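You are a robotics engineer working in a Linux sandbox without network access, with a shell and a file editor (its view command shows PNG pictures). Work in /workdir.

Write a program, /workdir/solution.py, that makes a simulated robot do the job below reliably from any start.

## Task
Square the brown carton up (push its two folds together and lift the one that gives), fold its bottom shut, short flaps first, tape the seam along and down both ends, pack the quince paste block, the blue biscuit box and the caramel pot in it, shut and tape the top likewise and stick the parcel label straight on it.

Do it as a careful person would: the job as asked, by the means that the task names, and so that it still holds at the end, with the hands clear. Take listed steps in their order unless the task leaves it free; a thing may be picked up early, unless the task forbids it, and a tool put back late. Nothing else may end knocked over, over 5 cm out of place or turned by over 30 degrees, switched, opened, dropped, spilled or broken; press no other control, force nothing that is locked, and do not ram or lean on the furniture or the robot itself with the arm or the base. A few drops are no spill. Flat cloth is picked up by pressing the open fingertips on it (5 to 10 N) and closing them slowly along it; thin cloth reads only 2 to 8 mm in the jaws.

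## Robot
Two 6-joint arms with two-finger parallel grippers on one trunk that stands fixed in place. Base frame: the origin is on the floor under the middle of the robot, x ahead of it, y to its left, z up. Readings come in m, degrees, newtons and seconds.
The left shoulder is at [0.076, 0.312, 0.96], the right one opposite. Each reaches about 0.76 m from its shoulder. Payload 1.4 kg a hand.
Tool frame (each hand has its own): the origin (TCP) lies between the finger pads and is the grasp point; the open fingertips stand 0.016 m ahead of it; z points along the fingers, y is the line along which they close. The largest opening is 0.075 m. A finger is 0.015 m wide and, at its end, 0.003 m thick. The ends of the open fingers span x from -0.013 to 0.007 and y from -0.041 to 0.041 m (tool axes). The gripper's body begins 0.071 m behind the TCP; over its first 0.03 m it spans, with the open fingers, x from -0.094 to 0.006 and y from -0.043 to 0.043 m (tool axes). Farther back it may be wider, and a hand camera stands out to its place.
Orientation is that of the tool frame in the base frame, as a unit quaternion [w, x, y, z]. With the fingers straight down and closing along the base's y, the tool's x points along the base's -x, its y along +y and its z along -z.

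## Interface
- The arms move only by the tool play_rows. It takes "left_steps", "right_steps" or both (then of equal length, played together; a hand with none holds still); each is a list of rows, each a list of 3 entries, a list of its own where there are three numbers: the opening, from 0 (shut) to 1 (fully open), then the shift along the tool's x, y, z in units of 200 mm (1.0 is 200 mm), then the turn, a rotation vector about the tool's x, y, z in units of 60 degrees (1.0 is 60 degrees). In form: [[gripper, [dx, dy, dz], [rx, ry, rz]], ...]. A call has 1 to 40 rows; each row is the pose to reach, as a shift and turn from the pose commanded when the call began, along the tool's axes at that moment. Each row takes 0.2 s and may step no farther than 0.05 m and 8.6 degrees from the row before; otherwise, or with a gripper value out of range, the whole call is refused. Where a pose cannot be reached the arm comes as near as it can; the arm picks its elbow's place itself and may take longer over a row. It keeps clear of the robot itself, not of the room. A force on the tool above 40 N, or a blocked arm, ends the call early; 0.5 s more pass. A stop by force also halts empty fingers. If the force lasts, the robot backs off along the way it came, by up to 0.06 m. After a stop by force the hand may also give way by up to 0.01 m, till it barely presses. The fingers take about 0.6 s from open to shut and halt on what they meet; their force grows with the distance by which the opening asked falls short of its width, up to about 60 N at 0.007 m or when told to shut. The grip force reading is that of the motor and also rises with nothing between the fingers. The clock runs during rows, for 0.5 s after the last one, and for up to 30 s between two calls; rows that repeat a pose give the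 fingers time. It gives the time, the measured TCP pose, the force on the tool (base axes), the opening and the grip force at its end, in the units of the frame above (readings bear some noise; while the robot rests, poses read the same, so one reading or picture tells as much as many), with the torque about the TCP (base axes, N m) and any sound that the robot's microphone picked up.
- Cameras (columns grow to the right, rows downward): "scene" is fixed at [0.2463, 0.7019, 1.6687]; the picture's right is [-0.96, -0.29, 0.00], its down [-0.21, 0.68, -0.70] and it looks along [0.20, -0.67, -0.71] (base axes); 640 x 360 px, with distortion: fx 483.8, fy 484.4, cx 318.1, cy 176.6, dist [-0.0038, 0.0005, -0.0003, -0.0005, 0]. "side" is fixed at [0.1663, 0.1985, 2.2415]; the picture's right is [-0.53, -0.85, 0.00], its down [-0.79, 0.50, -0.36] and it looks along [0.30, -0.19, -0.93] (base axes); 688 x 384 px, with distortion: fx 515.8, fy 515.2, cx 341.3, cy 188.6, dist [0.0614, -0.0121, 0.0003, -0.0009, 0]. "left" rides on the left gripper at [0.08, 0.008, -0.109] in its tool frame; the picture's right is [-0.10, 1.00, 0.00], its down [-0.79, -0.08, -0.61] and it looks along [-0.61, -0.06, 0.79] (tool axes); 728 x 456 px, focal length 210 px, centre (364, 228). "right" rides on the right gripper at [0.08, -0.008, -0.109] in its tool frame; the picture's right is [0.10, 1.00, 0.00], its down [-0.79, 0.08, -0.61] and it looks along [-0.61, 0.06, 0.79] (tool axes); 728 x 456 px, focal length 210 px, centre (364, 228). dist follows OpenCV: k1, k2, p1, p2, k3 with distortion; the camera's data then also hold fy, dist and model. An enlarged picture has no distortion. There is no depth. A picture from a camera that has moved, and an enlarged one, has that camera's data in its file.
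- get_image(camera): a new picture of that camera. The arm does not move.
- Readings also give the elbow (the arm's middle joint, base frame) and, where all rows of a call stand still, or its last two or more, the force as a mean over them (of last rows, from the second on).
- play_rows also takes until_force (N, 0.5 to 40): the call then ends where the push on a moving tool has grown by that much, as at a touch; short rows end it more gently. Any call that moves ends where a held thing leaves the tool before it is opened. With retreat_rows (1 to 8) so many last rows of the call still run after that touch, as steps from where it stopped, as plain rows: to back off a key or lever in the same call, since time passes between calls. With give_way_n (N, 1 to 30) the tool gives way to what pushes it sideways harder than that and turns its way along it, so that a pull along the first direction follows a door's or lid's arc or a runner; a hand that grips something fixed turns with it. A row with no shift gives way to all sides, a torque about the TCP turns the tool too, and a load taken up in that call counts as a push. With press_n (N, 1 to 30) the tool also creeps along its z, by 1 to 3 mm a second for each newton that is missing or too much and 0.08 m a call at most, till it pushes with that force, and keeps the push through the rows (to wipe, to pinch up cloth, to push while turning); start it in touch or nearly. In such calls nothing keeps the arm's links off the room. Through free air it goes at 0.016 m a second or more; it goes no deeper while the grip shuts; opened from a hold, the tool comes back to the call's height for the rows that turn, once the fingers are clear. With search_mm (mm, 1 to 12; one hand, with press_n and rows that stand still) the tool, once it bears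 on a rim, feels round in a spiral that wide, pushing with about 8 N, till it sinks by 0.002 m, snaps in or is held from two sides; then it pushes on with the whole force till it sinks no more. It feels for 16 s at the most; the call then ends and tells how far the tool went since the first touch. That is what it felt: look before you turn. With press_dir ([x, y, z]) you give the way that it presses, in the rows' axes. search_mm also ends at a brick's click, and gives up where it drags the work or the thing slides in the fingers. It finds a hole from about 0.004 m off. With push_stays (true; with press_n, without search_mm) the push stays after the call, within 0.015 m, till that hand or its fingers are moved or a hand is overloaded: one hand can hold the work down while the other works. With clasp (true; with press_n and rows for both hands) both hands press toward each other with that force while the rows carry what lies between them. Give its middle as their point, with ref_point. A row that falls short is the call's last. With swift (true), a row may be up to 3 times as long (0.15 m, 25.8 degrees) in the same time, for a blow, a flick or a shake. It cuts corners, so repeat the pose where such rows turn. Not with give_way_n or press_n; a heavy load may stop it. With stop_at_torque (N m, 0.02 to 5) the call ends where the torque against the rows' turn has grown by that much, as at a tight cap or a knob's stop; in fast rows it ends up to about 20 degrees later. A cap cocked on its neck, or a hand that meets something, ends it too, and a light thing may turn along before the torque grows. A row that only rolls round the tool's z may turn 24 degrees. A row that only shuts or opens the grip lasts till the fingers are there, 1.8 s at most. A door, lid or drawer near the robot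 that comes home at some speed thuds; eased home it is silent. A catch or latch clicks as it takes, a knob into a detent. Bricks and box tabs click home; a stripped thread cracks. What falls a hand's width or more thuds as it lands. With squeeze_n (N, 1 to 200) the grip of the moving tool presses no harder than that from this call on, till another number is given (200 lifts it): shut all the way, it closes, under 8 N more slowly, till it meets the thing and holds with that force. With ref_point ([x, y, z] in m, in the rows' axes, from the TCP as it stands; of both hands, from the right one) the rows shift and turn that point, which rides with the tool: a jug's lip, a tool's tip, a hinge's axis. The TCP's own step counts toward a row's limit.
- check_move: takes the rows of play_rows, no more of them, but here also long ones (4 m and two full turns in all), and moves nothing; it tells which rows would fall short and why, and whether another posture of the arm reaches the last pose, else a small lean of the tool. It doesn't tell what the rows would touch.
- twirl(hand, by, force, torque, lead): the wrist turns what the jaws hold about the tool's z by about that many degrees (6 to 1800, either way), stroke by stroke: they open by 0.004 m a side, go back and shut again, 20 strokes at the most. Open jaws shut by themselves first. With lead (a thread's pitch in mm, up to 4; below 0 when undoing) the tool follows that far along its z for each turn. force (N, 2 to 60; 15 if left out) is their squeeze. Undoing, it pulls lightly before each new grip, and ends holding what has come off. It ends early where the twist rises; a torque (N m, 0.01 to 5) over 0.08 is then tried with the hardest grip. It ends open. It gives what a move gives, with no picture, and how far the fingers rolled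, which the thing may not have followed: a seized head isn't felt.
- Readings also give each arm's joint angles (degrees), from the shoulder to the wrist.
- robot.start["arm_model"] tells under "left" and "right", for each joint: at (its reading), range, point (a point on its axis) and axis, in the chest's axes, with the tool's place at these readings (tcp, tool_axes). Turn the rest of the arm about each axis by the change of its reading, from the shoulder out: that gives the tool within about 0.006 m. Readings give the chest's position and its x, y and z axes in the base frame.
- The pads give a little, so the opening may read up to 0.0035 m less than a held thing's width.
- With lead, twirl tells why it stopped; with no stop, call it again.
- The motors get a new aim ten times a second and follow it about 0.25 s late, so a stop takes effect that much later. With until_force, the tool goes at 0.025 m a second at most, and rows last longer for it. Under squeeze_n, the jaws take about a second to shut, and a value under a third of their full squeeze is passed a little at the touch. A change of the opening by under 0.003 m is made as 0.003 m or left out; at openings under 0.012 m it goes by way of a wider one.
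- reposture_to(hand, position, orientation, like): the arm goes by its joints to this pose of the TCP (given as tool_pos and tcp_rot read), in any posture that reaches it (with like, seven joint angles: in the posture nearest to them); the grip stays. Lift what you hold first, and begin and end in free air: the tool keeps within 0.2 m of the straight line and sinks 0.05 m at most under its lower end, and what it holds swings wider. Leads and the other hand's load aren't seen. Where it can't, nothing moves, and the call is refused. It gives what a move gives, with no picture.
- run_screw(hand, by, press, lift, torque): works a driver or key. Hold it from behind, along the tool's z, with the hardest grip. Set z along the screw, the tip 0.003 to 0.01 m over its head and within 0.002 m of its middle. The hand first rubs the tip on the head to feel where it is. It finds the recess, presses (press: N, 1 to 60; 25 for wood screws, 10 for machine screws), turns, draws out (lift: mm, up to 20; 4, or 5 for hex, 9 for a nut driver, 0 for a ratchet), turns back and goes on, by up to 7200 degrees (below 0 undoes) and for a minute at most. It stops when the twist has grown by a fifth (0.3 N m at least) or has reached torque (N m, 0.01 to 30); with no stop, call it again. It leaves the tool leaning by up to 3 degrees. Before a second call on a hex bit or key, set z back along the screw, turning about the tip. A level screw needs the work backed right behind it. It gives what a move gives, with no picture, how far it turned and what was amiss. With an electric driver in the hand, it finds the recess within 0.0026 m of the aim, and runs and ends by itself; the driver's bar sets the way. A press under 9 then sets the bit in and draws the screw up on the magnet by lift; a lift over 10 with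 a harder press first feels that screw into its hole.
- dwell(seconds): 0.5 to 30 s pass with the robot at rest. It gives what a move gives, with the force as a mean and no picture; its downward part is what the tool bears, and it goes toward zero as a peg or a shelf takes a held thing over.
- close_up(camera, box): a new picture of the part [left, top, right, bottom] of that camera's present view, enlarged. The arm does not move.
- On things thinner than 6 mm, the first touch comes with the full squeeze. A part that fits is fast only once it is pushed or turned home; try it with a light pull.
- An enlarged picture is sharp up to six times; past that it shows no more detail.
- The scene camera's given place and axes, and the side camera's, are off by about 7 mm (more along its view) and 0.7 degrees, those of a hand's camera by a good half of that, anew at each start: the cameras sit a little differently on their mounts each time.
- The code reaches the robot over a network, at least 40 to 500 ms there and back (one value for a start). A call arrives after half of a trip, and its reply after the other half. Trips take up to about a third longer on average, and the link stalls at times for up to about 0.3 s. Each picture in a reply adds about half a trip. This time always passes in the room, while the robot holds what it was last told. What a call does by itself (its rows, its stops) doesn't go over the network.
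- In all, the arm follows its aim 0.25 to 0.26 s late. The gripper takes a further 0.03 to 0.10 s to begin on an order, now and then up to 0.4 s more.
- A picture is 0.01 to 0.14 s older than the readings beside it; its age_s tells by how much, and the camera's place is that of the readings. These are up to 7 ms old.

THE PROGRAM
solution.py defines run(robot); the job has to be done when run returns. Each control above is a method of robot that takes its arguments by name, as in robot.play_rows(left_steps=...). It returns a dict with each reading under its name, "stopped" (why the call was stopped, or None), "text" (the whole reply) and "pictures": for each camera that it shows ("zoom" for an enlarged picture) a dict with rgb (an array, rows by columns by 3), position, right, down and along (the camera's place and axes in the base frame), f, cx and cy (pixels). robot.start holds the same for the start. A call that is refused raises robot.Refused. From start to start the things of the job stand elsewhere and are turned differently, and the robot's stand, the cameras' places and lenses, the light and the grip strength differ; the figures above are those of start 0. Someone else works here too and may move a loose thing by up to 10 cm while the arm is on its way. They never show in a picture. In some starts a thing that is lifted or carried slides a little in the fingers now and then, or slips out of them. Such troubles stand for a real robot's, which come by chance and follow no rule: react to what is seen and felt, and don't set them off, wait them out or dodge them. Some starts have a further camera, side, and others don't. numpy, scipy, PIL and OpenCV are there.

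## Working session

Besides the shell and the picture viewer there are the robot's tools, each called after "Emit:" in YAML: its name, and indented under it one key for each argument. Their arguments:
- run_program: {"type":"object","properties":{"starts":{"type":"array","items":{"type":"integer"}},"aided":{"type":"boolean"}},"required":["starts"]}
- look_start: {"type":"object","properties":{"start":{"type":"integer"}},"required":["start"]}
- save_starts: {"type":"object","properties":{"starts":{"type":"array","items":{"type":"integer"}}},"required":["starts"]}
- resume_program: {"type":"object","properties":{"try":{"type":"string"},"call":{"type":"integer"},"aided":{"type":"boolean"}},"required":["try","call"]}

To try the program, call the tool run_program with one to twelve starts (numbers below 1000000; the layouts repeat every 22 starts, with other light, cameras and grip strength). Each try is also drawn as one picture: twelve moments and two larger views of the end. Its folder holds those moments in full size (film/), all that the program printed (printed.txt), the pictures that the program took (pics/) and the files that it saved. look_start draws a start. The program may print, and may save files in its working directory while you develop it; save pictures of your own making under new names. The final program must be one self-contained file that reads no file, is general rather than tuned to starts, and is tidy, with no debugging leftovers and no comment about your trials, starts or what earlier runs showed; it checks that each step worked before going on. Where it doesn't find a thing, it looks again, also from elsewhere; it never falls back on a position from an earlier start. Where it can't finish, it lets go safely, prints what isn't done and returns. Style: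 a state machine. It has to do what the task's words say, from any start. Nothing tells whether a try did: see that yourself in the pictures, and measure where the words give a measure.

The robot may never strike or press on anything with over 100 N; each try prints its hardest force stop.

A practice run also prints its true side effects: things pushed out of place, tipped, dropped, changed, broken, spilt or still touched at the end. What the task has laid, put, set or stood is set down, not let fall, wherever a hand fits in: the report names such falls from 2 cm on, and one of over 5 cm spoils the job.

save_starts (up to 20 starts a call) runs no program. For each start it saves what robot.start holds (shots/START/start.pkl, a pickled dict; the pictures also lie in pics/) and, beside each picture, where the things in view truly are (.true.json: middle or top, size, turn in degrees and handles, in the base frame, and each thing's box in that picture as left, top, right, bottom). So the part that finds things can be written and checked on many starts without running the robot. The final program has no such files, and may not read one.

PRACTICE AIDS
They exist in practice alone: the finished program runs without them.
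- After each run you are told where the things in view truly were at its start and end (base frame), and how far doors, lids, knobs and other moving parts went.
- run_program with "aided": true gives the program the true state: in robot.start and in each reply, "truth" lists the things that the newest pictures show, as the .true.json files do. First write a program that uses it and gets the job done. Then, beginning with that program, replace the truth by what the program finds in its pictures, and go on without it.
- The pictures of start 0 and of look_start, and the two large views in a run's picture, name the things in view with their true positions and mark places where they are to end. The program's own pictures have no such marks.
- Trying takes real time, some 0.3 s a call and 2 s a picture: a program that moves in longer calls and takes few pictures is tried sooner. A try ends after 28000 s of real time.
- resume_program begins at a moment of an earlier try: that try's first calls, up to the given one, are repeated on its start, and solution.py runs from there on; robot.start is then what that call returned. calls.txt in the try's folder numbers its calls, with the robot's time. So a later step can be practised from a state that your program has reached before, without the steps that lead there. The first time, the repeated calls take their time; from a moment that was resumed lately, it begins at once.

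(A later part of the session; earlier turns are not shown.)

Emit:
run_program:
  starts: [0,1,2,3,4,5,8,9]
  aided: true

```text
start 0: the program ran to its end; ended at 545 s after 338 calls; force stops 0; side effects: none; picture: runs/080_start0/film.png
truly, at the start (base frame, m): brown carton middle [0.511, -0.118, 0.742], turned -80.0 degrees; quince paste block middle [0.629, 0.25, 0.758], turned 25.0 degrees; brown carton inside top [0.467, -0.125, 0.813], turned -80.0 degrees; blue biscuit box middle [0.497, 0.12, 0.761], turned -5.0 degrees; caramel pot middle [0.458, 0.241, 0.764], turned 73.0 degrees; parcel label middle [0.722, 0.029, 0.815], turned -103.0 degrees; brown carton left bottom flap middle [0.424, -0.097, 0.748], turned to 0.0 degrees (shut 90.0, open 0.0); brown carton front bottom flap middle [0.426, -0.132, 0.742], turned to 0.0 degrees (shut 90.0, open 0.0); brown carton left wall middle [0.505, -0.083, 0.748], turned to 2.0 degrees (shut 90.0, open 0.0); brown carton back bottom flap middle [0.449, -0.27, 0.751], turned to 0.0 degrees (shut 90.0, open 0.0); brown carton back wall middle [0.534, -0.256, 0.751], turned to 178.0 degrees (shut 90.0, open 0.0); brown carton left top flap middle [0.586, -0.069, 0.748], turned to 0.0 degrees (shut 90.0, open 0.0); brown carton front top flap middle [0.596, -0.103, 0.742], turned to 0.0 degrees (shut 90.0, open 0.0); brown carton back top flap middle [0.62, -0.241, 0.751], turned to 0.0 degrees (shut 90.0, open 0.0)
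truly, at the end (base frame, m): brown carton middle [0.476, -0.176, 0.861], turned 161.0 degrees; quince paste block middle [0.629, 0.25, 0.758], turned 25.0 degrees; brown carton inside top [0.452, -0.244, 0.906], turned 161.0 degrees; blue biscuit box middle [0.518, 0.33, 0.761], turned 0.0 degrees; caramel pot middle [0.458, 0.241, 0.764], turned 73.0 degrees; parcel label middle [0.722, 0.029, 0.815], turned -103.0 degrees; brown carton back bottom flap middle [0.432, -0.297, 0.944], turned to 26.4 degrees (shut 90.0, open 0.0); brown carton right bottom flap middle [0.384, -0.221, 0.911], turned to 86.3 degrees (shut 90.0, open 0.0); brown carton front bottom flap middle [0.466, -0.202, 0.935], turned to 50.7 degrees (shut 90.0, open 0.0); brown carton back wall middle [0.427, -0.311, 0.861], turned to 90.7 degrees (shut 90.0, open 0.0); brown carton right wall middle [0.35, -0.209, 0.861], turned to 89.3 degrees (shut 90.0, open 0.0); brown carton left bottom flap middle [0.518, -0.267, 0.91], turned to 87.3 degrees (shut 90.0, open 0.0); brown carton left wall middle [0.552, -0.279, 0.861], turned to 89.3 degrees (shut 90.0, open 0.0); brown carton back top flap middle [0.427, -0.31, 0.775], turned to 2.4 degrees (shut 90.0, open 0.0); brown carton right top flap middle [0.35, -0.208, 0.779], turned to -0.3 degrees (shut 90.0, open 0.0); brown carton front top flap middle [0.475, -0.177, 0.775], turned to 1.0 degrees (shut 90.0, open 0.0)
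truly, parts that move: brown carton left bottom flap turns from 90 (shut) to 0 (open) degrees: 0 at the start, -1.4 to 118.2 on the way, 87.3 at the end; brown carton front bottom flap turns from 90 (shut) to 0 (open) degrees: 0 at the start, -15.4 to 90.3 on the way, 50.7 at the end; brown carton left wall turns from 90 (shut) to 0 (open) degrees: 2 at the start, 2 to 135 on the way, 89.3 at the end; brown carton back bottom flap turns from 90 (shut) to 0 (open) degrees: 0 at the start, -31.6 to 63.7 on the way, 26.4 at the end; brown carton back wall turns from 90 (shut) to 0 (open) degrees: 178 at the start, 45 to 178 on the way, 90.7 at the end; brown carton left top flap turns from 90 (shut) to 0 (open) degrees: 0 at the start, 0 to 3.2 on the way, 0.5 at the end; brown carton front top flap turns from 90 (shut) to 0 (open) degrees: 0 at the start, -4.6 to 5 on the way, 1 at the end; brown carton back top flap turns from 90 (shut) to 0 (open) degrees: 0 at the start, -2.9 to 6.6 on the way, 2.4 at the end
survey clear drag square stand !99[the flap is not in the jaws] stand first_flaps !139[the fingers have slid off the long flap] place spread first_flaps place first_flaps place first_flaps second_flap place !327[the flap is not in the jaws]
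[]

start 1: the program ran to its end; ended at 556 s after 324 calls; force stops 0; side effects: none; picture: runs/080_start1/film.png
truly, at the start (base frame, m): brown carton middle [0.447, -0.064, 0.742], turned -113.0 degrees; quince paste block middle [0.468, 0.321, 0.758], turned 143.0 degrees; brown carton inside top [0.406, -0.047, 0.813], turned -113.0 degrees; blue biscuit box middle [0.396, 0.164, 0.761], turned 11.0 degrees; caramel pot middle [0.505, 0.212, 0.764], turned -101.0 degrees; parcel label middle [0.624, 0.188, 0.815], turned -119.0 degrees; brown carton back bottom flap middle [0.313, -0.159, 0.751], turned to 0.0 degrees (shut 90.0, open 0.0); brown carton front bottom flap middle [0.368, -0.03, 0.742], turned to 0.0 degrees (shut 90.0, open 0.0); brown carton left bottom flap middle [0.385, 0.0, 0.748], turned to 0.0 degrees (shut 90.0, open 0.0); brown carton back wall middle [0.392, -0.193, 0.751], turned to 178.0 degrees (shut 90.0, open 0.0); brown carton left wall middle [0.461, -0.032, 0.748], turned to 2.0 degrees (shut 90.0, open 0.0); brown carton back top flap middle [0.471, -0.227, 0.751], turned to 0.0 degrees (shut 90.0, open 0.0); brown carton front top flap middle [0.527, -0.098, 0.742], turned to 0.0 degrees (shut 90.0, open 0.0); brown carton left top flap middle [0.537, -0.065, 0.748], turned to 0.0 degrees (shut 90.0, open 0.0)
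truly, at the end (base frame, m): brown carton middle [0.453, -0.136, 0.861], turned 166.0 degrees; quince paste block middle [0.468, 0.321, 0.758], turned 143.0 degrees; brown carton inside top [0.436, -0.205, 0.906], turned 166.0 degrees; blue biscuit box middle [0.594, 0.344, 0.761], turned 120.0 degrees; caramel pot middle [0.505, 0.212, 0.764], turned -101.0 degrees; parcel label middle [0.624, 0.188, 0.815], turned -119.0 degrees; brown carton back bottom flap middle [0.42, -0.26, 0.944], turned to 25.5 degrees (shut 90.0, open 0.0); brown carton right bottom flap middle [0.365, -0.188, 0.911], turned to 86.0 degrees (shut 90.0, open 0.0); brown carton back wall middle [0.416, -0.274, 0.861], turned to 91.0 degrees (shut 90.0, open 0.0); brown carton front bottom flap middle [0.446, -0.162, 0.935], turned to 49.9 degrees (shut 90.0, open 0.0); brown carton right wall middle [0.331, -0.179, 0.861], turned to 89.0 degrees (shut 90.0, open 0.0); brown carton left bottom flap middle [0.504, -0.222, 0.91], turned to 87.4 degrees (shut 90.0, open 0.0); brown carton left wall middle [0.538, -0.231, 0.861], turned to 89.0 degrees (shut 90.0, open 0.0); brown carton back top flap middle [0.417, -0.271, 0.775], turned to 4.8 degrees (shut 90.0, open 0.0); brown carton right top flap middle [0.331, -0.179, 0.779], turned to 0.0 degrees (shut 90.0, open 0.0); brown carton left top flap middle [0.537, -0.231, 0.779], turned to 1.2 degrees (shut 90.0, open 0.0)
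truly, parts that move: brown carton back bottom flap turns from 90 (shut) to 0 (open) degrees: 0 at the start, -12.7 to 62.5 on the way, 25.5 at the end; brown carton front bottom flap turns from 90 (shut) to 0 (open) degrees: 0 at the start, -1.5 to 90.3 on the way, 49.9 at the end; brown carton left bottom flap turns from 90 (shut) to 0 (open) degrees: 0 at the start, 0 to 117.7 on the way, 87.4 at the end; brown carton back wall turns from 90 (shut) to 0 (open) degrees: 178 at the start, 45 to 178 on the way, 91 at the end; brown carton left wall turns from 90 (shut) to 0 (open) degrees: 2 at the start, 2 to 135 on the way, 89 at the end; brown carton back top flap turns from 90 (shut) to 0 (open) degrees: 0 at the start, -2.1 to 16.8 on the way, 4.8 at the end; brown carton front top flap turns from 90 (shut) to 0 (open) degrees: 0 at the start, -0.3 to 4.6 on the way, 0.6 at the end; brown carton left top flap turns from 90 (shut) to 0 (open) degrees: 0 at the start, 0 to 2.9 on the way, 1.2 at the end
survey clear drag square !84[the folds don't give] drag square stand first_flaps place spread !183[stopped in row 1 (left hand): the arm was blocked (hand on t] first_flaps place first_flaps second_flap place !295[the flap is not in the jaws] place !312[the flap is not in the jaws]
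[]

start 2: the program ran to its end; ended at 670 s after 405 calls; force stops 2, the hardest at 43 N; side effects: gal quince on the floor; gal biscuits on the floor; picture: runs/080_start2/film.png
truly, at the start (base frame, m): brown carton middle [0.492, -0.266, 0.742], turned -84.0 degrees; quince paste block middle [0.4, -0.07, 0.758], turned 143.0 degrees; brown carton inside top [0.448, -0.271, 0.813], turned -84.0 degrees; blue biscuit box middle [0.526, 0.034, 0.761], turned -80.0 degrees; caramel pot middle [0.39, 0.123, 0.764], turned -27.0 degrees; parcel label middle [0.659, -0.113, 0.815], turned -70.0 degrees; brown carton left bottom flap middle [0.407, -0.24, 0.748], turned to 0.0 degrees (shut 90.0, open 0.0); brown carton front bottom flap middle [0.407, -0.275, 0.742], turned to 0.0 degrees (shut 90.0, open 0.0); brown carton back bottom flap middle [0.422, -0.415, 0.751], turned to 0.0 degrees (shut 90.0, open 0.0); brown carton left wall middle [0.488, -0.231, 0.748], turned to 2.0 degrees (shut 90.0, open 0.0); brown carton right bottom flap middle [0.43, -0.449, 0.744], turned to -0.0 degrees (shut 90.0, open 0.0); brown carton back wall middle [0.508, -0.405, 0.751], turned to 178.0 degrees (shut 90.0, open 0.0); brown carton right wall middle [0.512, -0.44, 0.744], turned to 2.0 degrees (shut 90.0, open 0.0); brown carton left top flap middle [0.57, -0.222, 0.748], turned to 0.0 degrees (shut 90.0, open 0.0); brown carton front top flap middle [0.578, -0.256, 0.742], turned to 0.0 degrees (shut 90.0, open 0.0); brown carton back top flap middle [0.594, -0.395, 0.751], turned to 0.0 degrees (shut 90.0, open 0.0)
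truly, at the end (base frame, m): brown carton middle [0.453, -0.128, 0.861], turned 165.0 degrees; quince paste block middle [0.468, 0.319, 0.018], turned -59.0 degrees; brown carton inside top [0.434, -0.197, 0.906], turned 165.0 degrees; blue biscuit box middle [0.355, 0.413, 0.021], turned 5.0 degrees; caramel pot middle [0.556, 0.281, 0.764], turned 99.0 degrees; parcel label middle [0.659, -0.113, 0.815], turned -70.0 degrees; brown carton back bottom flap middle [0.417, -0.25, 0.944], turned to 27.6 degrees (shut 90.0, open 0.0); brown carton right bottom flap middle [0.364, -0.179, 0.911], turned to 85.5 degrees (shut 90.0, open 0.0); brown carton back wall middle [0.412, -0.266, 0.861], turned to 91.1 degrees (shut 90.0, open 0.0); brown carton front bottom flap middle [0.446, -0.152, 0.938], turned to 42.7 degrees (shut 90.0, open 0.0); brown carton right wall middle [0.329, -0.169, 0.861], turned to 88.9 degrees (shut 90.0, open 0.0); brown carton left bottom flap middle [0.501, -0.216, 0.91], turned to 87.1 degrees (shut 90.0, open 0.0); brown carton left wall middle [0.536, -0.226, 0.861], turned to 88.9 degrees (shut 90.0, open 0.0); brown carton back top flap middle [0.412, -0.265, 0.775], turned to 1.1 degrees (shut 90.0, open 0.0); brown carton right top flap middle [0.33, -0.169, 0.779], turned to 0.4 degrees (shut 90.0, open 0.0); brown carton left top flap middle [0.535, -0.225, 0.779], turned to 1.1 degrees (shut 90.0, open 0.0)
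truly, parts that move: brown carton left bottom flap turns from 90 (shut) to 0 (open) degrees: 0 at the start, 0 to 118 on the way, 87.1 at the end; brown carton front bottom flap turns from 90 (shut) to 0 (open) degrees: 0 at the start, -1.5 to 75.5 on the way, 42.7 at the end; brown carton back bottom flap turns from 90 (shut) to 0 (open) degrees: 0 at the start, -12.3 to 65 on the way, 27.6 at the end; brown carton left wall turns from 90 (shut) to 0 (open) degrees: 2 at the start, 2 to 135 on the way, 88.9 at the end; brown carton right bottom flap turns from 90 (shut) to 0 (open) degrees: -0 at the start, -0.1 to 116.8 on the way, 85.5 at the end; brown carton back wall turns from 90 (shut) to 0 (open) degrees: 178 at the start, 45 to 178 on the way, 91.1 at the end; brown carton right wall turns from 90 (shut) to 0 (open) degrees: 2 at the start, 2 to 135 on the way, 88.9 at the end; brown carton left top flap turns from 90 (shut) to 0 (open) degrees: 0 at the start, 0 to 3.1 on the way, 1.1 at the end
survey clear drag square !147[the folds don't give] drag square drag !192[stopped in row 8 (right hand): the force on the tool passed ] drag square stand first_flaps spread !272[the right hand can't get there] first_flaps second_flap !325[stopped in row 10 (left hand): the force on the tool passed ] place !342[the flap is not in the jaws] place !359[the flap is not in the jaws] place !375[the flap is not in the jaws] place !392[the flap is not in the jaws]
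[]

start 3: the program ran to its end; ended at 500 s after 330 calls; force stops 1, the hardest at 40 N; side effects: none; picture: runs/080_start3/film.png
truly, at the start (base frame, m): brown carton middle [0.483, -0.252, 0.742], turned -97.0 degrees; quince paste block middle [0.457, 0.197, 0.758], turned 27.0 degrees; brown carton inside top [0.439, -0.246, 0.813], turned -97.0 degrees; blue biscuit box middle [0.495, -0.01, 0.761], turned 64.0 degrees; caramel pot middle [0.577, 0.13, 0.764], turned 35.0 degrees; parcel label middle [0.755, 0.008, 0.815], turned -111.0 degrees; brown carton left bottom flap middle [0.406, -0.207, 0.748], turned to 0.0 degrees (shut 90.0, open 0.0); brown carton front bottom flap middle [0.397, -0.241, 0.742], turned to 0.0 degrees (shut 90.0, open 0.0); brown carton left wall middle [0.487, -0.217, 0.748], turned to 2.0 degrees (shut 90.0, open 0.0); brown carton back bottom flap middle [0.38, -0.38, 0.751], turned to 0.0 degrees (shut 90.0, open 0.0); brown carton back wall middle [0.466, -0.391, 0.751], turned to 178.0 degrees (shut 90.0, open 0.0); brown carton left top flap middle [0.569, -0.227, 0.748], turned to 0.0 degrees (shut 90.0, open 0.0); brown carton front top flap middle [0.569, -0.262, 0.742], turned to 0.0 degrees (shut 90.0, open 0.0); brown carton back top flap middle [0.552, -0.401, 0.751], turned to 0.0 degrees (shut 90.0, open 0.0)
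truly, at the end (base frame, m): brown carton middle [0.469, -0.189, 0.861], turned 159.0 degrees; quince paste block middle [0.538, 0.303, 0.758], turned 0.0 degrees; brown carton inside top [0.443, -0.256, 0.906], turned 159.0 degrees; blue biscuit box middle [0.528, 0.213, 0.761], turned 0.0 degrees; caramel pot middle [0.453, 0.304, 0.764], turned -55.0 degrees; parcel label middle [0.755, 0.008, 0.815], turned -111.0 degrees; brown carton back bottom flap middle [0.422, -0.308, 0.944], turned to 27.8 degrees (shut 90.0, open 0.0); brown carton right bottom flap middle [0.376, -0.231, 0.911], turned to 86.3 degrees (shut 90.0, open 0.0); brown carton front bottom flap middle [0.459, -0.215, 0.935], turned to 50.3 degrees (shut 90.0, open 0.0); brown carton back wall middle [0.417, -0.323, 0.861], turned to 90.7 degrees (shut 90.0, open 0.0); brown carton right wall middle [0.343, -0.219, 0.861], turned to 89.3 degrees (shut 90.0, open 0.0); brown carton left bottom flap middle [0.509, -0.281, 0.91], turned to 87.2 degrees (shut 90.0, open 0.0); brown carton left wall middle [0.543, -0.294, 0.861], turned to 89.3 degrees (shut 90.0, open 0.0); brown carton back top flap middle [0.417, -0.323, 0.775], turned to 1.0 degrees (shut 90.0, open 0.0); brown carton right top flap middle [0.343, -0.219, 0.779], turned to 0.5 degrees (shut 90.0, open 0.0); brown carton front top flap middle [0.468, -0.19, 0.775], turned to 0.9 degrees (shut 90.0, open 0.0)
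truly, parts that move: brown carton left bottom flap turns from 90 (shut) to 0 (open) degrees: 0 at the start, 0 to 117.2 on the way, 87.2 at the end; brown carton front bottom flap turns from 90 (shut) to 0 (open) degrees: 0 at the start, -2 to 90.3 on the way, 50.3 at the end; brown carton left wall turns from 90 (shut) to 0 (open) degrees: 2 at the start, 2 to 135 on the way, 89.3 at the end; brown carton back bottom flap turns from 90 (shut) to 0 (open) degrees: 0 at the start, -11.9 to 64 on the way, 27.8 at the end; brown carton back wall turns from 90 (shut) to 0 (open) degrees: 178 at the start, 45 to 178 on the way, 90.7 at the end; brown carton left top flap turns from 90 (shut) to 0 (open) degrees: 0 at the start, 0 to 3.9 on the way, 0.7 at the end; brown carton front top flap turns from 90 (shut) to 0 (open) degrees: 0 at the start, -0.2 to 4.1 on the way, 0.9 at the end; brown carton back top flap turns from 90 (shut) to 0 (open) degrees: 0 at the start, -2.5 to 10.9 on the way, 1 at the end
survey clear drag square stand first_flaps !194[the fingers have slid off the long flap] place spread !222[stopped in row 12 (right hand): the force on the tool passed] first_flaps second_flap place !285[the flap is not in the jaws] place !302[the flap is not in the jaws] place !319[the flap is not in the jaws]
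[]

start 4: the program ran to its end; ended at 449 s after 293 calls; force stops 0; side effects: none; picture: runs/080_start4/film.png
truly, at the start (base frame, m): brown carton middle [0.501, -0.182, 0.742], turned -92.0 degrees; quince paste block middle [0.415, 0.153, 0.758], turned 79.0 degrees; brown carton inside top [0.457, -0.181, 0.813], turned -92.0 degrees; blue biscuit box middle [0.528, 0.059, 0.761], turned 1.0 degrees; caramel pot middle [0.717, 0.164, 0.764], turned 160.0 degrees; parcel label middle [0.702, -0.113, 0.815], turned -79.0 degrees; brown carton back bottom flap middle [0.411, -0.32, 0.751], turned to 0.0 degrees (shut 90.0, open 0.0); brown carton front bottom flap middle [0.415, -0.18, 0.742], turned to 0.0 degrees (shut 90.0, open 0.0); brown carton left bottom flap middle [0.42, -0.145, 0.748], turned to 0.0 degrees (shut 90.0, open 0.0); brown carton right bottom flap middle [0.414, -0.355, 0.744], turned to -0.0 degrees (shut 90.0, open 0.0); brown carton back wall middle [0.497, -0.322, 0.751], turned to 178.0 degrees (shut 90.0, open 0.0); brown carton left wall middle [0.502, -0.147, 0.748], turned to 2.0 degrees (shut 90.0, open 0.0); brown carton right wall middle [0.497, -0.357, 0.744], turned to 2.0 degrees (shut 90.0, open 0.0); brown carton back top flap middle [0.584, -0.324, 0.751], turned to 0.0 degrees (shut 90.0, open 0.0); brown carton front top flap middle [0.587, -0.184, 0.742], turned to 0.0 degrees (shut 90.0, open 0.0); brown carton left top flap middle [0.585, -0.149, 0.748], turned to 0.0 degrees (shut 90.0, open 0.0)
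truly, at the end (base frame, m): brown carton middle [0.473, -0.187, 0.861], turned 161.0 degrees; quince paste block middle [0.545, 0.332, 0.758], turned 0.0 degrees; brown carton inside top [0.45, -0.255, 0.906], turned 161.0 degrees; blue biscuit box middle [0.542, 0.244, 0.761], turned 1.0 degrees; caramel pot middle [0.391, 0.333, 0.764], turned -170.0 degrees; parcel label middle [0.702, -0.113, 0.815], turned -79.0 degrees; brown carton back bottom flap middle [0.43, -0.306, 0.943], turned to 29.0 degrees (shut 90.0, open 0.0); brown carton right bottom flap middle [0.382, -0.231, 0.911], turned to 86.2 degrees (shut 90.0, open 0.0); brown carton front bottom flap middle [0.464, -0.213, 0.935], turned to 50.2 degrees (shut 90.0, open 0.0); brown carton back wall middle [0.425, -0.322, 0.861], turned to 90.8 degrees (shut 90.0, open 0.0); brown carton right wall middle [0.348, -0.22, 0.861], turned to 89.2 degrees (shut 90.0, open 0.0); brown carton left bottom flap middle [0.516, -0.277, 0.91], turned to 87.3 degrees (shut 90.0, open 0.0); brown carton left wall middle [0.55, -0.289, 0.861], turned to 89.2 degrees (shut 90.0, open 0.0); brown carton right top flap middle [0.348, -0.219, 0.779], turned to -0.0 degrees (shut 90.0, open 0.0); brown carton back top flap middle [0.425, -0.322, 0.775], turned to 0.8 degrees (shut 90.0, open 0.0); brown carton front top flap middle [0.473, -0.187, 0.775], turned to 0.9 degrees (shut 90.0, open 0.0)
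truly, parts that move: brown carton back bottom flap turns from 90 (shut) to 0 (open) degrees: 0 at the start, -12.2 to 65.9 on the way, 29 at the end; brown carton front bottom flap turns from 90 (shut) to 0 (open) degrees: 0 at the start, -1.3 to 90.3 on the way, 50.2 at the end; brown carton left bottom flap turns from 90 (shut) to 0 (open) degrees: 0 at the start, 0 to 117.3 on the way, 87.3 at the end; brown carton right bottom flap turns from 90 (shut) to 0 (open) degrees: -0 at the start, -0 to 117.6 on the way, 86.2 at the end; brown carton back wall turns from 90 (shut) to 0 (open) degrees: 178 at the start, 45 to 178 on the way, 90.8 at the end; brown carton left wall turns from 90 (shut) to 0 (open) degrees: 2 at the start, 2 to 135 on the way, 89.2 at the end; brown carton right wall turns from 90 (shut) to 0 (open) degrees: 2 at the start, 2 to 135 on the way, 89.2 at the end; brown carton back top flap turns from 90 (shut) to 0 (open) degrees: 0 at the start, -2.3 to 10 on the way, 0.8 at the end
survey clear drag square stand first_flaps second_flap place !232[the flap is not in the jaws] place !249[the flap is not in the jaws] place !265[the flap is not in the jaws] place !282[the flap is not in the jaws]
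[]

start 5: the program ran to its end; ended at 1397 s after 757 calls; force stops 0; side effects: none; picture: runs/080_start5/film.png
truly, at the start (base frame, m): brown carton middle [0.452, -0.273, 0.742], turned -72.0 degrees; quince paste block middle [0.382, -0.014, 0.758], turned -116.0 degrees; brown carton inside top [0.409, -0.287, 0.813], turned -72.0 degrees; blue biscuit box middle [0.452, 0.155, 0.761], turned -137.0 degrees; caramel pot middle [0.536, 0.048, 0.764], turned -176.0 degrees; parcel label middle [0.684, -0.047, 0.815], turned -108.0 degrees; brown carton left bottom flap middle [0.362, -0.266, 0.748], turned to 0.0 degrees (shut 90.0, open 0.0); brown carton front bottom flap middle [0.37, -0.3, 0.742], turned to 0.0 degrees (shut 90.0, open 0.0); brown carton left wall middle [0.441, -0.24, 0.748], turned to 2.0 degrees (shut 90.0, open 0.0); brown carton back bottom flap middle [0.413, -0.433, 0.751], turned to 0.0 degrees (shut 90.0, open 0.0); brown carton back wall middle [0.495, -0.406, 0.751], turned to 178.0 degrees (shut 90.0, open 0.0); brown carton left top flap middle [0.519, -0.214, 0.748], turned to 0.0 degrees (shut 90.0, open 0.0); brown carton front top flap middle [0.534, -0.246, 0.742], turned to 0.0 degrees (shut 90.0, open 0.0); brown carton back top flap middle [0.577, -0.379, 0.751], turned to 0.0 degrees (shut 90.0, open 0.0)
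truly, at the end (base frame, m): brown carton middle [0.459, -0.088, 0.792], turned -8.0 degrees; quince paste block middle [0.468, -0.164, 0.806], turned 172.0 degrees; brown carton inside top [0.449, -0.159, 0.748], turned -8.0 degrees; blue biscuit box middle [0.473, -0.167, 0.767], turned -8.0 degrees; caramel pot middle [0.389, -0.156, 0.771], turned 86.0 degrees; parcel label middle [0.454, -0.136, 0.845], turned -98.0 degrees; brown carton back top flap middle [0.445, -0.195, 0.843], turned to 90.2 degrees (shut 90.0, open 0.0); brown carton left top flap middle [0.379, -0.15, 0.839], turned to 89.9 degrees (shut 90.0, open 0.0); brown carton back wall middle [0.44, -0.231, 0.792], turned to 90.4 degrees (shut 90.0, open 0.0); brown carton front top flap middle [0.454, -0.123, 0.843], turned to 90.3 degrees (shut 90.0, open 0.0); brown carton left wall middle [0.344, -0.145, 0.792], turned to 89.6 degrees (shut 90.0, open 0.0); brown carton right top flap middle [0.52, -0.169, 0.839], turned to 89.9 degrees (shut 90.0, open 0.0); brown carton left bottom flap middle [0.379, -0.15, 0.745], turned to 89.7 degrees (shut 90.0, open 0.0); brown carton back bottom flap middle [0.445, -0.195, 0.742], turned to 90.0 degrees (shut 90.0, open 0.0); brown carton right wall middle [0.556, -0.174, 0.792], turned to 89.6 degrees (shut 90.0, open 0.0); brown carton front bottom flap middle [0.454, -0.123, 0.742], turned to 90.0 degrees (shut 90.0, open 0.0)
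truly, parts that move: brown carton left bottom flap turns from 90 (shut) to 0 (open) degrees: 0 at the start, 0 to 117.1 on the way, 89.7 at the end; brown carton front bottom flap turns from 90 (shut) to 0 (open) degrees: 0 at the start, -1.5 to 90.4 on the way, 90 at the end; brown carton left wall turns from 90 (shut) to 0 (open) degrees: 2 at the start, 2 to 135 on the way, 89.6 at the end; brown carton back bottom flap turns from 90 (shut) to 0 (open) degrees: 0 at the start, -11.9 to 90.4 on the way, 90 at the end; brown carton back wall turns from 90 (shut) to 0 (open) degrees: 178 at the start, 45 to 178 on the way, 90.4 at the end; brown carton left top flap turns from 90 (shut) to 0 (open) degrees: 0 at the start, -73.3 to 118.1 on the way, 89.9 at the end; brown carton front top flap turns from 90 (shut) to 0 (open) degrees: 0 at the start, -17.9 to 90.4 on the way, 90.3 at the end; brown carton back top flap turns from 90 (shut) to 0 (open) degrees: 0 at the start, -15 to 90.4 on the way, 90.2 at the end
survey clear drag square stand first_flaps second_flap tape !264[the gun has slipped] tape tape turn place flare bring pack pack pack first_flaps second_flap tape label
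['bottom taped', 'flared', 'caramel pot', 'biscuit box', 'quince paste block', 'top taped']

start 8: the program ran to its end; ended at 487 s after 525 calls; force stops 2, the hardest at 40 N; side effects: none; picture: runs/080_start8/film.png
truly, at the start (base frame, m): brown carton middle [0.541, -0.153, 0.742], turned -90.0 degrees; quince paste block middle [0.768, 0.151, 0.758], turned 88.0 degrees; brown carton inside top [0.496, -0.153, 0.813], turned -90.0 degrees; blue biscuit box middle [0.496, 0.056, 0.761], turned -56.0 degrees; caramel pot middle [0.485, 0.167, 0.764], turned -101.0 degrees; parcel label middle [0.756, -0.034, 0.815], turned -100.0 degrees; brown carton front bottom flap middle [0.454, -0.153, 0.742], turned to 0.0 degrees (shut 90.0, open 0.0); brown carton left bottom flap middle [0.458, -0.118, 0.748], turned to 0.0 degrees (shut 90.0, open 0.0); brown carton back bottom flap middle [0.455, -0.293, 0.751], turned to 0.0 degrees (shut 90.0, open 0.0); brown carton right bottom flap middle [0.459, -0.328, 0.744], turned to -0.0 degrees (shut 90.0, open 0.0); brown carton left wall middle [0.541, -0.118, 0.748], turned to 2.0 degrees (shut 90.0, open 0.0); brown carton back wall middle [0.541, -0.293, 0.751], turned to 178.0 degrees (shut 90.0, open 0.0); brown carton right wall middle [0.542, -0.328, 0.744], turned to 2.0 degrees (shut 90.0, open 0.0); brown carton left top flap middle [0.623, -0.117, 0.748], turned to 0.0 degrees (shut 90.0, open 0.0); brown carton front top flap middle [0.627, -0.152, 0.742], turned to 0.0 degrees (shut 90.0, open 0.0); brown carton back top flap middle [0.628, -0.292, 0.751], turned to 0.0 degrees (shut 90.0, open 0.0)
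truly, at the end (base frame, m): brown carton middle [0.541, -0.153, 0.742], turned -90.0 degrees; quince paste block middle [0.774, 0.15, 0.758], turned 89.0 degrees; brown carton inside top [0.496, -0.153, 0.813], turned -90.0 degrees; blue biscuit box middle [0.588, 0.336, 0.761], turned -60.0 degrees; caramel pot middle [0.437, 0.333, 0.764], turned 3.0 degrees; parcel label middle [0.756, -0.034, 0.815], turned -100.0 degrees; brown carton back bottom flap middle [0.455, -0.293, 0.751], turned to 0.0 degrees (shut 90.0, open 0.0); brown carton right bottom flap middle [0.459, -0.328, 0.744], turned to -0.0 degrees (shut 90.0, open 0.0); brown carton back wall middle [0.541, -0.293, 0.751], turned to 178.0 degrees (shut 90.0, open 0.0); brown carton right wall middle [0.542, -0.328, 0.744], turned to 2.0 degrees (shut 90.0, open 0.0); brown carton front bottom flap middle [0.454, -0.153, 0.742], turned to 0.0 degrees (shut 90.0, open 0.0); brown carton left bottom flap middle [0.458, -0.118, 0.748], turned to 0.0 degrees (shut 90.0, open 0.0)
truly, parts that move: brown carton front bottom flap turns from 90 (shut) to 0 (open) degrees: 0 at the start, 0 to 0 on the way, 0 at the end; brown carton left bottom flap turns from 90 (shut) to 0 (open) degrees: 0 at the start, 0 to 0 on the way, 0 at the end; brown carton back bottom flap turns from 90 (shut) to 0 (open) degrees: 0 at the start, 0 to 0 on the way, 0 at the end; brown carton right bottom flap turns from 90 (shut) to 0 (open) degrees: -0 at the start, -0 to -0 on the way, -0 at the end; brown carton left wall turns from 90 (shut) to 0 (open) degrees: 2 at the start, 2 to 2 on the way, 2 at the end; brown carton back wall turns from 90 (shut) to 0 (open) degrees: 178 at the start, 178 to 178 on the way, 178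 at the end; brown carton right wall turns from 90 (shut) to 0 (open) degrees: 2 at the start, 2 to 2 on the way, 2 at the end; brown carton left top flap turns from 90 (shut) to 0 (open) degrees: 0 at the start, 0 to 0 on the way, 0 at the end
survey clear !167[stopped in row 16 (left hand): the force on the tool passed ] clear !268[stopped in row 15 (left hand): the force on the tool passed ] clear !393[the goods are still in the way] clear !510[the goods are still in the way]
[]

start 9: the program ran to its end; ended at 597 s after 339 calls; force stops 0; side effects: none; picture: runs/080_start9/film.png
truly, at the start (base frame, m): brown carton middle [0.526, -0.291, 0.742], turned -65.0 degrees; quince paste block middle [0.567, -0.072, 0.758], turned 159.0 degrees; brown carton inside top [0.485, -0.31, 0.813], turned -65.0 degrees; blue biscuit box middle [0.532, 0.201, 0.761], turned -177.0 degrees; caramel pot middle [0.506, 0.053, 0.764], turned 170.0 degrees; parcel label middle [0.722, 0.013, 0.815], turned -65.0 degrees; brown carton left bottom flap middle [0.436, -0.294, 0.748], turned to 0.0 degrees (shut 90.0, open 0.0); brown carton front bottom flap middle [0.448, -0.328, 0.742], turned to 0.0 degrees (shut 90.0, open 0.0); brown carton left wall middle [0.511, -0.259, 0.748], turned to 2.0 degrees (shut 90.0, open 0.0); brown carton back bottom flap middle [0.507, -0.454, 0.751], turned to 0.0 degrees (shut 90.0, open 0.0); brown carton left top flap middle [0.585, -0.224, 0.748], turned to 0.0 degrees (shut 90.0, open 0.0); brown carton right bottom flap middle [0.526, -0.484, 0.744], turned to -0.0 degrees (shut 90.0, open 0.0); brown carton front top flap middle [0.604, -0.254, 0.742], turned to 0.0 degrees (shut 90.0, open 0.0);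 brown carton back wall middle [0.585, -0.418, 0.751], turned to 178.0 degrees (shut 90.0, open 0.0)
truly, at the end (base frame, m): brown carton middle [0.489, -0.222, 0.861], turned 158.0 degrees; quince paste block middle [0.717, 0.258, 0.758], turned -180.0 degrees; brown carton inside top [0.462, -0.289, 0.906], turned 158.0 degrees; blue biscuit box middle [0.532, 0.201, 0.761], turned -177.0 degrees; caramel pot middle [0.439, 0.256, 0.764], turned -55.0 degrees; parcel label middle [0.722, 0.013, 0.815], turned -65.0 degrees; brown carton back bottom flap middle [0.441, -0.341, 0.944], turned to 26.9 degrees (shut 90.0, open 0.0); brown carton right bottom flap middle [0.396, -0.262, 0.91], turned to 86.7 degrees (shut 90.0, open 0.0); brown carton front bottom flap middle [0.479, -0.248, 0.935], turned to 50.7 degrees (shut 90.0, open 0.0); brown carton right wall middle [0.363, -0.249, 0.861], turned to 89.9 degrees (shut 90.0, open 0.0); brown carton back wall middle [0.435, -0.356, 0.861], turned to 90.1 degrees (shut 90.0, open 0.0); brown carton left bottom flap middle [0.528, -0.316, 0.91], turned to 86.8 degrees (shut 90.0, open 0.0); brown carton right top flap middle [0.364, -0.249, 0.779], turned to 1.2 degrees (shut 90.0, open 0.0); brown carton left wall middle [0.561, -0.329, 0.861], turned to 89.9 degrees (shut 90.0, open 0.0); brown carton back top flap middle [0.436, -0.354, 0.775], turned to 2.8 degrees (shut 90.0, open 0.0); brown carton front top flap middle [0.489, -0.223, 0.775], turned to 1.3 degrees (shut 90.0, open 0.0)
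truly, parts that move: brown carton left bottom flap turns from 90 (shut) to 0 (open) degrees: 0 at the start, 0 to 117.9 on the way, 86.8 at the end; brown carton front bottom flap turns from 90 (shut) to 0 (open) degrees: 0 at the start, -11.5 to 90.3 on the way, 50.7 at the end; brown carton left wall turns from 90 (shut) to 0 (open) degrees: 2 at the start, 2 to 135 on the way, 89.9 at the end; brown carton back bottom flap turns from 90 (shut) to 0 (open) degrees: 0 at the start, -24.8 to 63.9 on the way, 26.9 at the end; brown carton left top flap turns from 90 (shut) to 0 (open) degrees: 0 at the start, 0 to 3.3 on the way, 0.9 at the end; brown carton right bottom flap turns from 90 (shut) to 0 (open) degrees: -0 at the start, -0.1 to 117.5 on the way, 86.7 at the end; brown carton front top flap turns from 90 (shut) to 0 (open) degrees: 0 at the start, -2.7 to 2.8 on the way, 1.3 at the end; brown carton back wall turns from 90 (shut) to 0 (open) degrees: 178 at the start, 45 to 178 on the way, 90.1 at the end
survey clear drag square drag square stand first_flaps place spread place first_flaps second_flap place !311[the flap is not in the jaws] place !328[the flap is not in the jaws]
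[]
```

```bash
cd /workdir/runs; for s in 0 1 2 3 9; do echo == $s; grep -v "^  @\|confirm\|^$\|^ T:" 080_start$s/log.txt | cut -c1-210 | head -42; done
```

```text
== 0
   B(496,125,-5)e(-1,5,-0) Q(628,256,25)e(-1,6,0) C(457,246,0)e(-1,5,-0)
MARK clear37 t40
   grip b (-3,1,-3) 0.78 T(-1,5,1)tilt1
   B(516,333,180)e(-2,3,0) Q(628,256,25)e(-1,6,0) C(457,246,0)e(-1,5,-0)
   tube (523,-183,10,1) e (0,4,-0,-1) tilt0 a0.97
MARK drag65 t62
   tube (481,-120,4,2) e (-1,6,-0,0) tilt0 a0.97
MARK square74 t78
   lifted 39
   85: 77
   101: 101
   tube (487,-220,4,92) e (-0,5,0,-0) tilt0 a0.96
MARK stand91 t132
   at trouble L p(334,277,1077) e(7,-4,4) 1.2d F(1,0,-0) o0.0 | R p(396,-169,876) e(-1,3,9) 2.2d F(-0,0,1) o0.0
stand: the flap is not in the jaws
   tube (533,-199,12,92) e (-1,5,-0,-0) tilt0 a0.95
MARK stand110 t158
   box (432,7,90,89,0,-1,1,-0) e (-0,3,-0,-0,1,-2,0,3)  a0.95
MARK first_flaps123 t182
   shorts (-9,-9)
   at trouble L p(420,67,916) e(7,-8,15) 4.2d F(1,-1,1) o33.7 | R p(465,-139,1003) e(-2,1,-4) 0.7d F(0,1,-1) o19.8
first_flaps: the fingers have slid off the long flap
   box (437,-107,117,92,24,78,1,87) e (0,5,-0,-0,1,-33,0,-14)  a0.94
   (wide search 1)
MARK place153 t229
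   box (431,6,90,92,24,78,-0,87) e (-1,5,0,0,0,-29,-2,-13)  a0.93
MARK spread166 t268
   box (427,9,85,89,-5,61,-3,61) e (1,5,0,0,2,-11,-3,15)  a0.91
MARK first_flaps180 t287
   shorts (-11,-11)
   box (393,-1,92,91,22,79,-2,85) e (1,7,-0,2,2,8,-4,2) z910 tilt2 a0.89
MARK place207 t336
   box (432,-4,94,91,22,78,0,85) e (-1,5,-0,-0,-1,8,-1,3)  a0.94
MARK first_flaps224 t356
   shorts (-10,-12)
   box (415,-15,100,93,32,80,-3,88) e (-1,5,-0,-0,-1,6,1,-1)  a0.95
MARK place249 t403
   box (432,4,90,93,31,80,-0,88) e (-1,5,-0,0,-1,1,-1,-1)  a0.93
MARK first_flaps267 t425
   shorts (-10,-12)
   box (416,-9,94,93,33,81,-2,88) e (-1,5,0,0,0,2,-1,-1)  a0.94
MARK second_flap293 t472
== 1
   B(388,170,11)e(-8,6,0) Q(461,328,-37)e(-7,7,-0) C(497,219,-0)e(-8,7,0)
MARK clear37 t39
   grip b (-0,1,-3) 0.80 T(6,-3,1)tilt1
   B(597,352,-60)e(3,8,-0) Q(461,328,-37)e(-7,7,-0) C(497,219,-0)e(-8,7,0)
   tube (412,-124,-23,2) e (-8,4,-0,-0) tilt0 a0.89
MARK drag69 t67
   tube (415,-109,-5,2) e (-7,5,-0,-0) tilt0 a0.95
MARK square78 t80
   lifted 0
   at trouble L p(438,79,756) e(15,20,3) 3.9d F(2,8,5) o0.0 | R p(408,-276,852) e(7,-60,-14) 12.5d F(-0,-17,5) o10.8
square: the folds don't give
   tube (412,-141,-3,2) e (-8,5,0,-0) tilt0 a0.91
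MARK drag95 t107
   tube (421,-122,0,2) e (-7,5,-0,-0) tilt0 a0.89
MARK square104 t119
   lifted 44
   85: 86
   101: 103
   tube (412,-73,1,92) e (-6,4,0,0) tilt0 a0.92
MARK stand121 t172
   box (424,4,90,90,-0,0,1,0) e (-6,6,0,0,1,-5,1,-0)  a0.90
MARK first_flaps136 t197
   shorts (-12,-9)
   box (384,-17,92,92,23,77,0,88) e (-6,5,-0,-1,-0,7,-0,-2)  a0.86
MARK place159 t243
   box (425,5,90,92,23,77,-1,88) e (-5,5,0,-1,1,7,0,-2)  a0.90
   (wide search 1)
MARK spread176 t261
   [183 play_rows] stopped in row 1 (left hand): the arm was blocked (hand on the other arm)
   at trouble L p(449,10,957) e(0,0,-0) 0.0d F(-0,0,0) o0.0 | R p(371,12,980) e(0,-0,-0) 0.0d F(0,1,-0) o0.0
spread: stopped in row 1 (left hand): the arm was blocked (hand on the other arm); the commanded pose is now the measured one
   box (428,6,88,93,23,77,-1,88) e (-6,5,-0,-1,1,7,-1,-2)  a0.86
MARK first_flaps194 t301
   shorts (-12,-10)
   box (389,-15,90,93,23,77,-1,88) e (-5,5,0,-0,1,9,-0,-2)  a0.94
   (wide search 1)
MARK place222 t346
   box (425,5,90,93,23,77,-1,88) e (-6,5,0,-1,1,9,0,-1)  a0.90
   (wide search 1)
MARK first_flaps239 t385
   shorts (-11,-11)
   box (406,-11,95,93,32,80,-1,88) e (-5,5,-0,-0,1,6,-0,-2)  a0.91
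== 2
   B(529,36,-80)e(3,2,0) Q(404,-69,-37)e(4,1,-0) C(392,125,-0)e(2,2,-0)
MARK clear37 t46
   grip c (3,1,-0) 0.75 T(16,-0,-2)tilt1
   grip b (-0,0,3) 0.75 T(4,3,5)tilt1
   grip q (-1,1,3) 0.90 T(8,-3,5)tilt0
   B(452,258,180)e(2,2,0) Q(338,258,-90)e(2,5,-0) C(558,259,180)e(14,-2,0)
   tube (505,-334,6,2) e (4,2,0,0) tilt0 a0.97
MARK drag131 t147
   tube (473,-129,2,2) e (5,2,0,-0) tilt0 a0.98
MARK square141 t169
   lifted 9
   at trouble L p(467,54,756) e(7,15,3) 2.4d F(1,3,2) o0.0 | R p(486,-290,852) e(13,-57,-13) 12.2d F(2,-10,2) o12.6
square: the folds don't give
   tube (473,-155,2,12) e (4,1,0,-0) tilt0 a0.97
MARK drag158 t200
   tube (467,-118,2,4) e (5,1,0,-1) tilt0 a0.97
MARK square167 t214
   lifted 63
   85: 89
   101: 108
   [178 play_rows] heard: thud, thud
   tube (434,122,10,12) e (5,-0,0,-1) tilt0 a0.77
   (wide search 1)
MARK drag187 t269
   [192 play_rows] stopped in row 8 (right hand): the force on the tool passed its limit at 40 N (the readings are from after the stop)
   at trouble L p(406,257,770) e(0,0,0) 0.0d F(1,-1,-0) o0.0 | R p(447,19,774) e(0,-0,0) 0.0d F(2,2,-0) o0.0
drag: stopped in row 8 (right hand): the force on the tool passed its limit at 40 N (the readings are from after the stop); the commanded pose is now the measured one
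   tube (432,122,10,4) e (4,1,1,-0) tilt0 a0.84
   (wide search 1)
MARK drag206 t304
   tube (470,-109,1,4) e (5,1,0,-0) tilt0 a0.98
MARK square216 t334
   lifted 45
   85: 85
   101: 103
   tube (465,-61,-1,93) e (5,0,0,1) tilt0 a0.90
MARK stand233 t390
   box (419,8,90,90,-0,-0,1,-0) e (5,2,0,-0,-3,-3,1,3)  a0.90
MARK first_flaps247 t416
   shorts (-9,-7)
   box (398,-1,95,93,30,80,-0,88) e (4,2,0,-0,-1,6,0,-0)  a0.88
MARK spread271 t466
== 3
   B(498,-11,64)e(3,-1,-0) Q(460,197,28)e(3,-0,1) C(579,130,-0)e(2,0,0)
MARK clear37 t43
   grip q (-0,0,6) 0.90 T(2,2,7)tilt0
   grip c (1,1,-0) 0.82 T(2,2,-3)tilt4
   grip b (-1,1,-3) 0.85 T(4,1,1)tilt1
   B(531,214,180)e(3,1,-0) Q(542,305,180)e(4,2,-0) C(454,303,180)e(1,-1,-0)
   tube (478,-322,-7,2) e (3,-1,-0,0) tilt0 a0.95
MARK drag133 t133
   tube (482,-128,2,2) e (4,-1,0,-0) tilt0 a0.97
MARK square143 t153
   lifted 43
   85: 87
   101: 105
   tube (475,-69,2,93) e (4,-0,-0,0) tilt0 a0.93
MARK stand160 t208
   box (431,8,90,90,0,-0,0,-0) e (4,-0,0,-0,2,-3,-2,3)  a0.95
MARK first_flaps174 t234
   shorts (-11,-7)
   at trouble L p(422,63,918) e(7,-9,15) 3.8d F(-0,-1,1) o33.5 | R p(468,-141,1001) e(-3,2,-5) 1.0d F(2,-0,-2) o20.0
first_flaps: the fingers have slid off the long flap
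   box (422,-96,118,92,24,78,0,87) e (4,-1,0,0,3,7,1,-0)  a0.91
   (wide search 1)
MARK place208 t287
   box (432,11,90,92,24,78,0,87) e (3,1,0,-1,-1,7,-0,0)  a0.95
MARK spread221 t326
   [222 play_rows] stopped in row 12 (right hand): the force on the tool passed its limit at 40 N (the readings are from after the stop) (hand on the other arm)
   at trouble L p(464,19,1067) e(0,0,0) 0.0d F(1,-0,0) o0.0 | R p(401,-27,1090) e(-0,0,-0) 0.0d F(4,2,4) o0.0
spread: stopped in row 12 (right hand): the force on the tool passed its limit at 40 N (the readings are from after the stop) (hand on the other arm); the commanded pose is now the measured one
   box (432,11,90,92,24,78,0,87) e (3,1,-0,-1,-1,7,-0,-0)  a0.95
MARK first_flaps233 t342
   shorts (-8,-9)
   box (416,-2,94,93,35,81,-1,88) e (3,1,0,-0,-1,5,-1,0)  a0.94
MARK second_flap257 t388
   spot (0.45,-0.25,-20.00) 3.8
slid (-1,-7,2)
   box (443,-256,-21,91,28,87,50,86) e (4,-1,-0,0,2,-0,0,-0)  a0.92
MARK place279 t437
   at trouble L p(337,273,1067) e(2,-0,1) 0.2d F(1,0,-1) o34.8 | R p(481,-193,961) e(-1,1,1) 0.2d F(1,-0,0) o0.0
place: the flap is not in the jaws
   box (443,-256,-21,91,28,87,50,86) e (3,-1,-0,1,2,0,1,-0)  a0.93
MARK place296 t458
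   at trouble L p(337,272,1067) e(2,-1,2) 0.3d F(1,2,1) o49.8 | R p(480,-194,959) e(-1,-1,1) 0.1d F(-0,0,-0) o0.0
== 9
   B(526,203,3)e(-6,2,0) Q(561,-70,-22)e(-6,2,-1) C(500,55,-0)e(-6,2,-0)
MARK clear37 t42
   grip c (3,1,-0) 0.79 T(-5,3,-0)tilt1
   grip q (-1,-1,-0) 0.81 T(-1,2,3)tilt2
   B(526,203,3)e(-6,2,0) Q(717,258,180)e(0,0,-0) C(432,258,180)e(-7,2,0)
   tube (548,-353,25,2) e (-7,2,0,0) tilt0 a0.96
MARK drag107 t108
   tube (485,-122,5,2) e (-7,1,0,-0) tilt0 a0.94
MARK square117 t130
   lifted 77
   85: 92
   101: 111
   tube (482,-140,5,2) e (-7,1,-0,0) tilt0 a0.94
MARK drag134 t185
   tube (475,-123,3,2) e (-7,1,-0,-0) tilt0 a0.94
MARK square143 t198
   lifted 45
   85: 87
   101: 105
   tube (465,-67,3,92) e (-6,1,-0,-0) tilt0 a0.86
MARK stand160 t253
   box (472,10,89,90,-0,-0,0,-0) e (-5,1,-0,-0,3,-4,3,-4)  a0.86
MARK first_flaps174 t278
   shorts (-9,-9)
   box (445,2,94,93,30,80,-0,88) e (-4,2,-0,-1,2,6,-5,-2) z910 tilt2 a0.86
MARK place200 t329
   box (478,10,90,93,29,79,0,88) e (-7,2,-0,-0,-1,7,5,-2)  a0.91
MARK spread214 t347
   box (466,11,75,92,-4,61,-2,61) e (-5,1,0,-0,1,25,1,25)  a0.89
   (wide search 1)
MARK place228 t364
   box (477,7,89,93,-4,61,-0,61) e (-6,2,-0,-0,3,25,2,25)  a0.88
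MARK first_flaps246 t408
   shorts (-9,-12)
   box (455,-4,92,93,34,81,-1,88) e (-2,1,-0,-0,2,5,-7,-2) z910 tilt2 a0.88
   (wide search 1)
MARK second_flap272 t454
   spot (0.45,-0.29,-26.00) -3.6
slid (3,-6,7)
   box (462,-289,-22,90,27,87,51,87) e (-4,1,-0,-1,2,-7,2,-10)  a0.90
   (wide search 1)
MARK place303 t534
```

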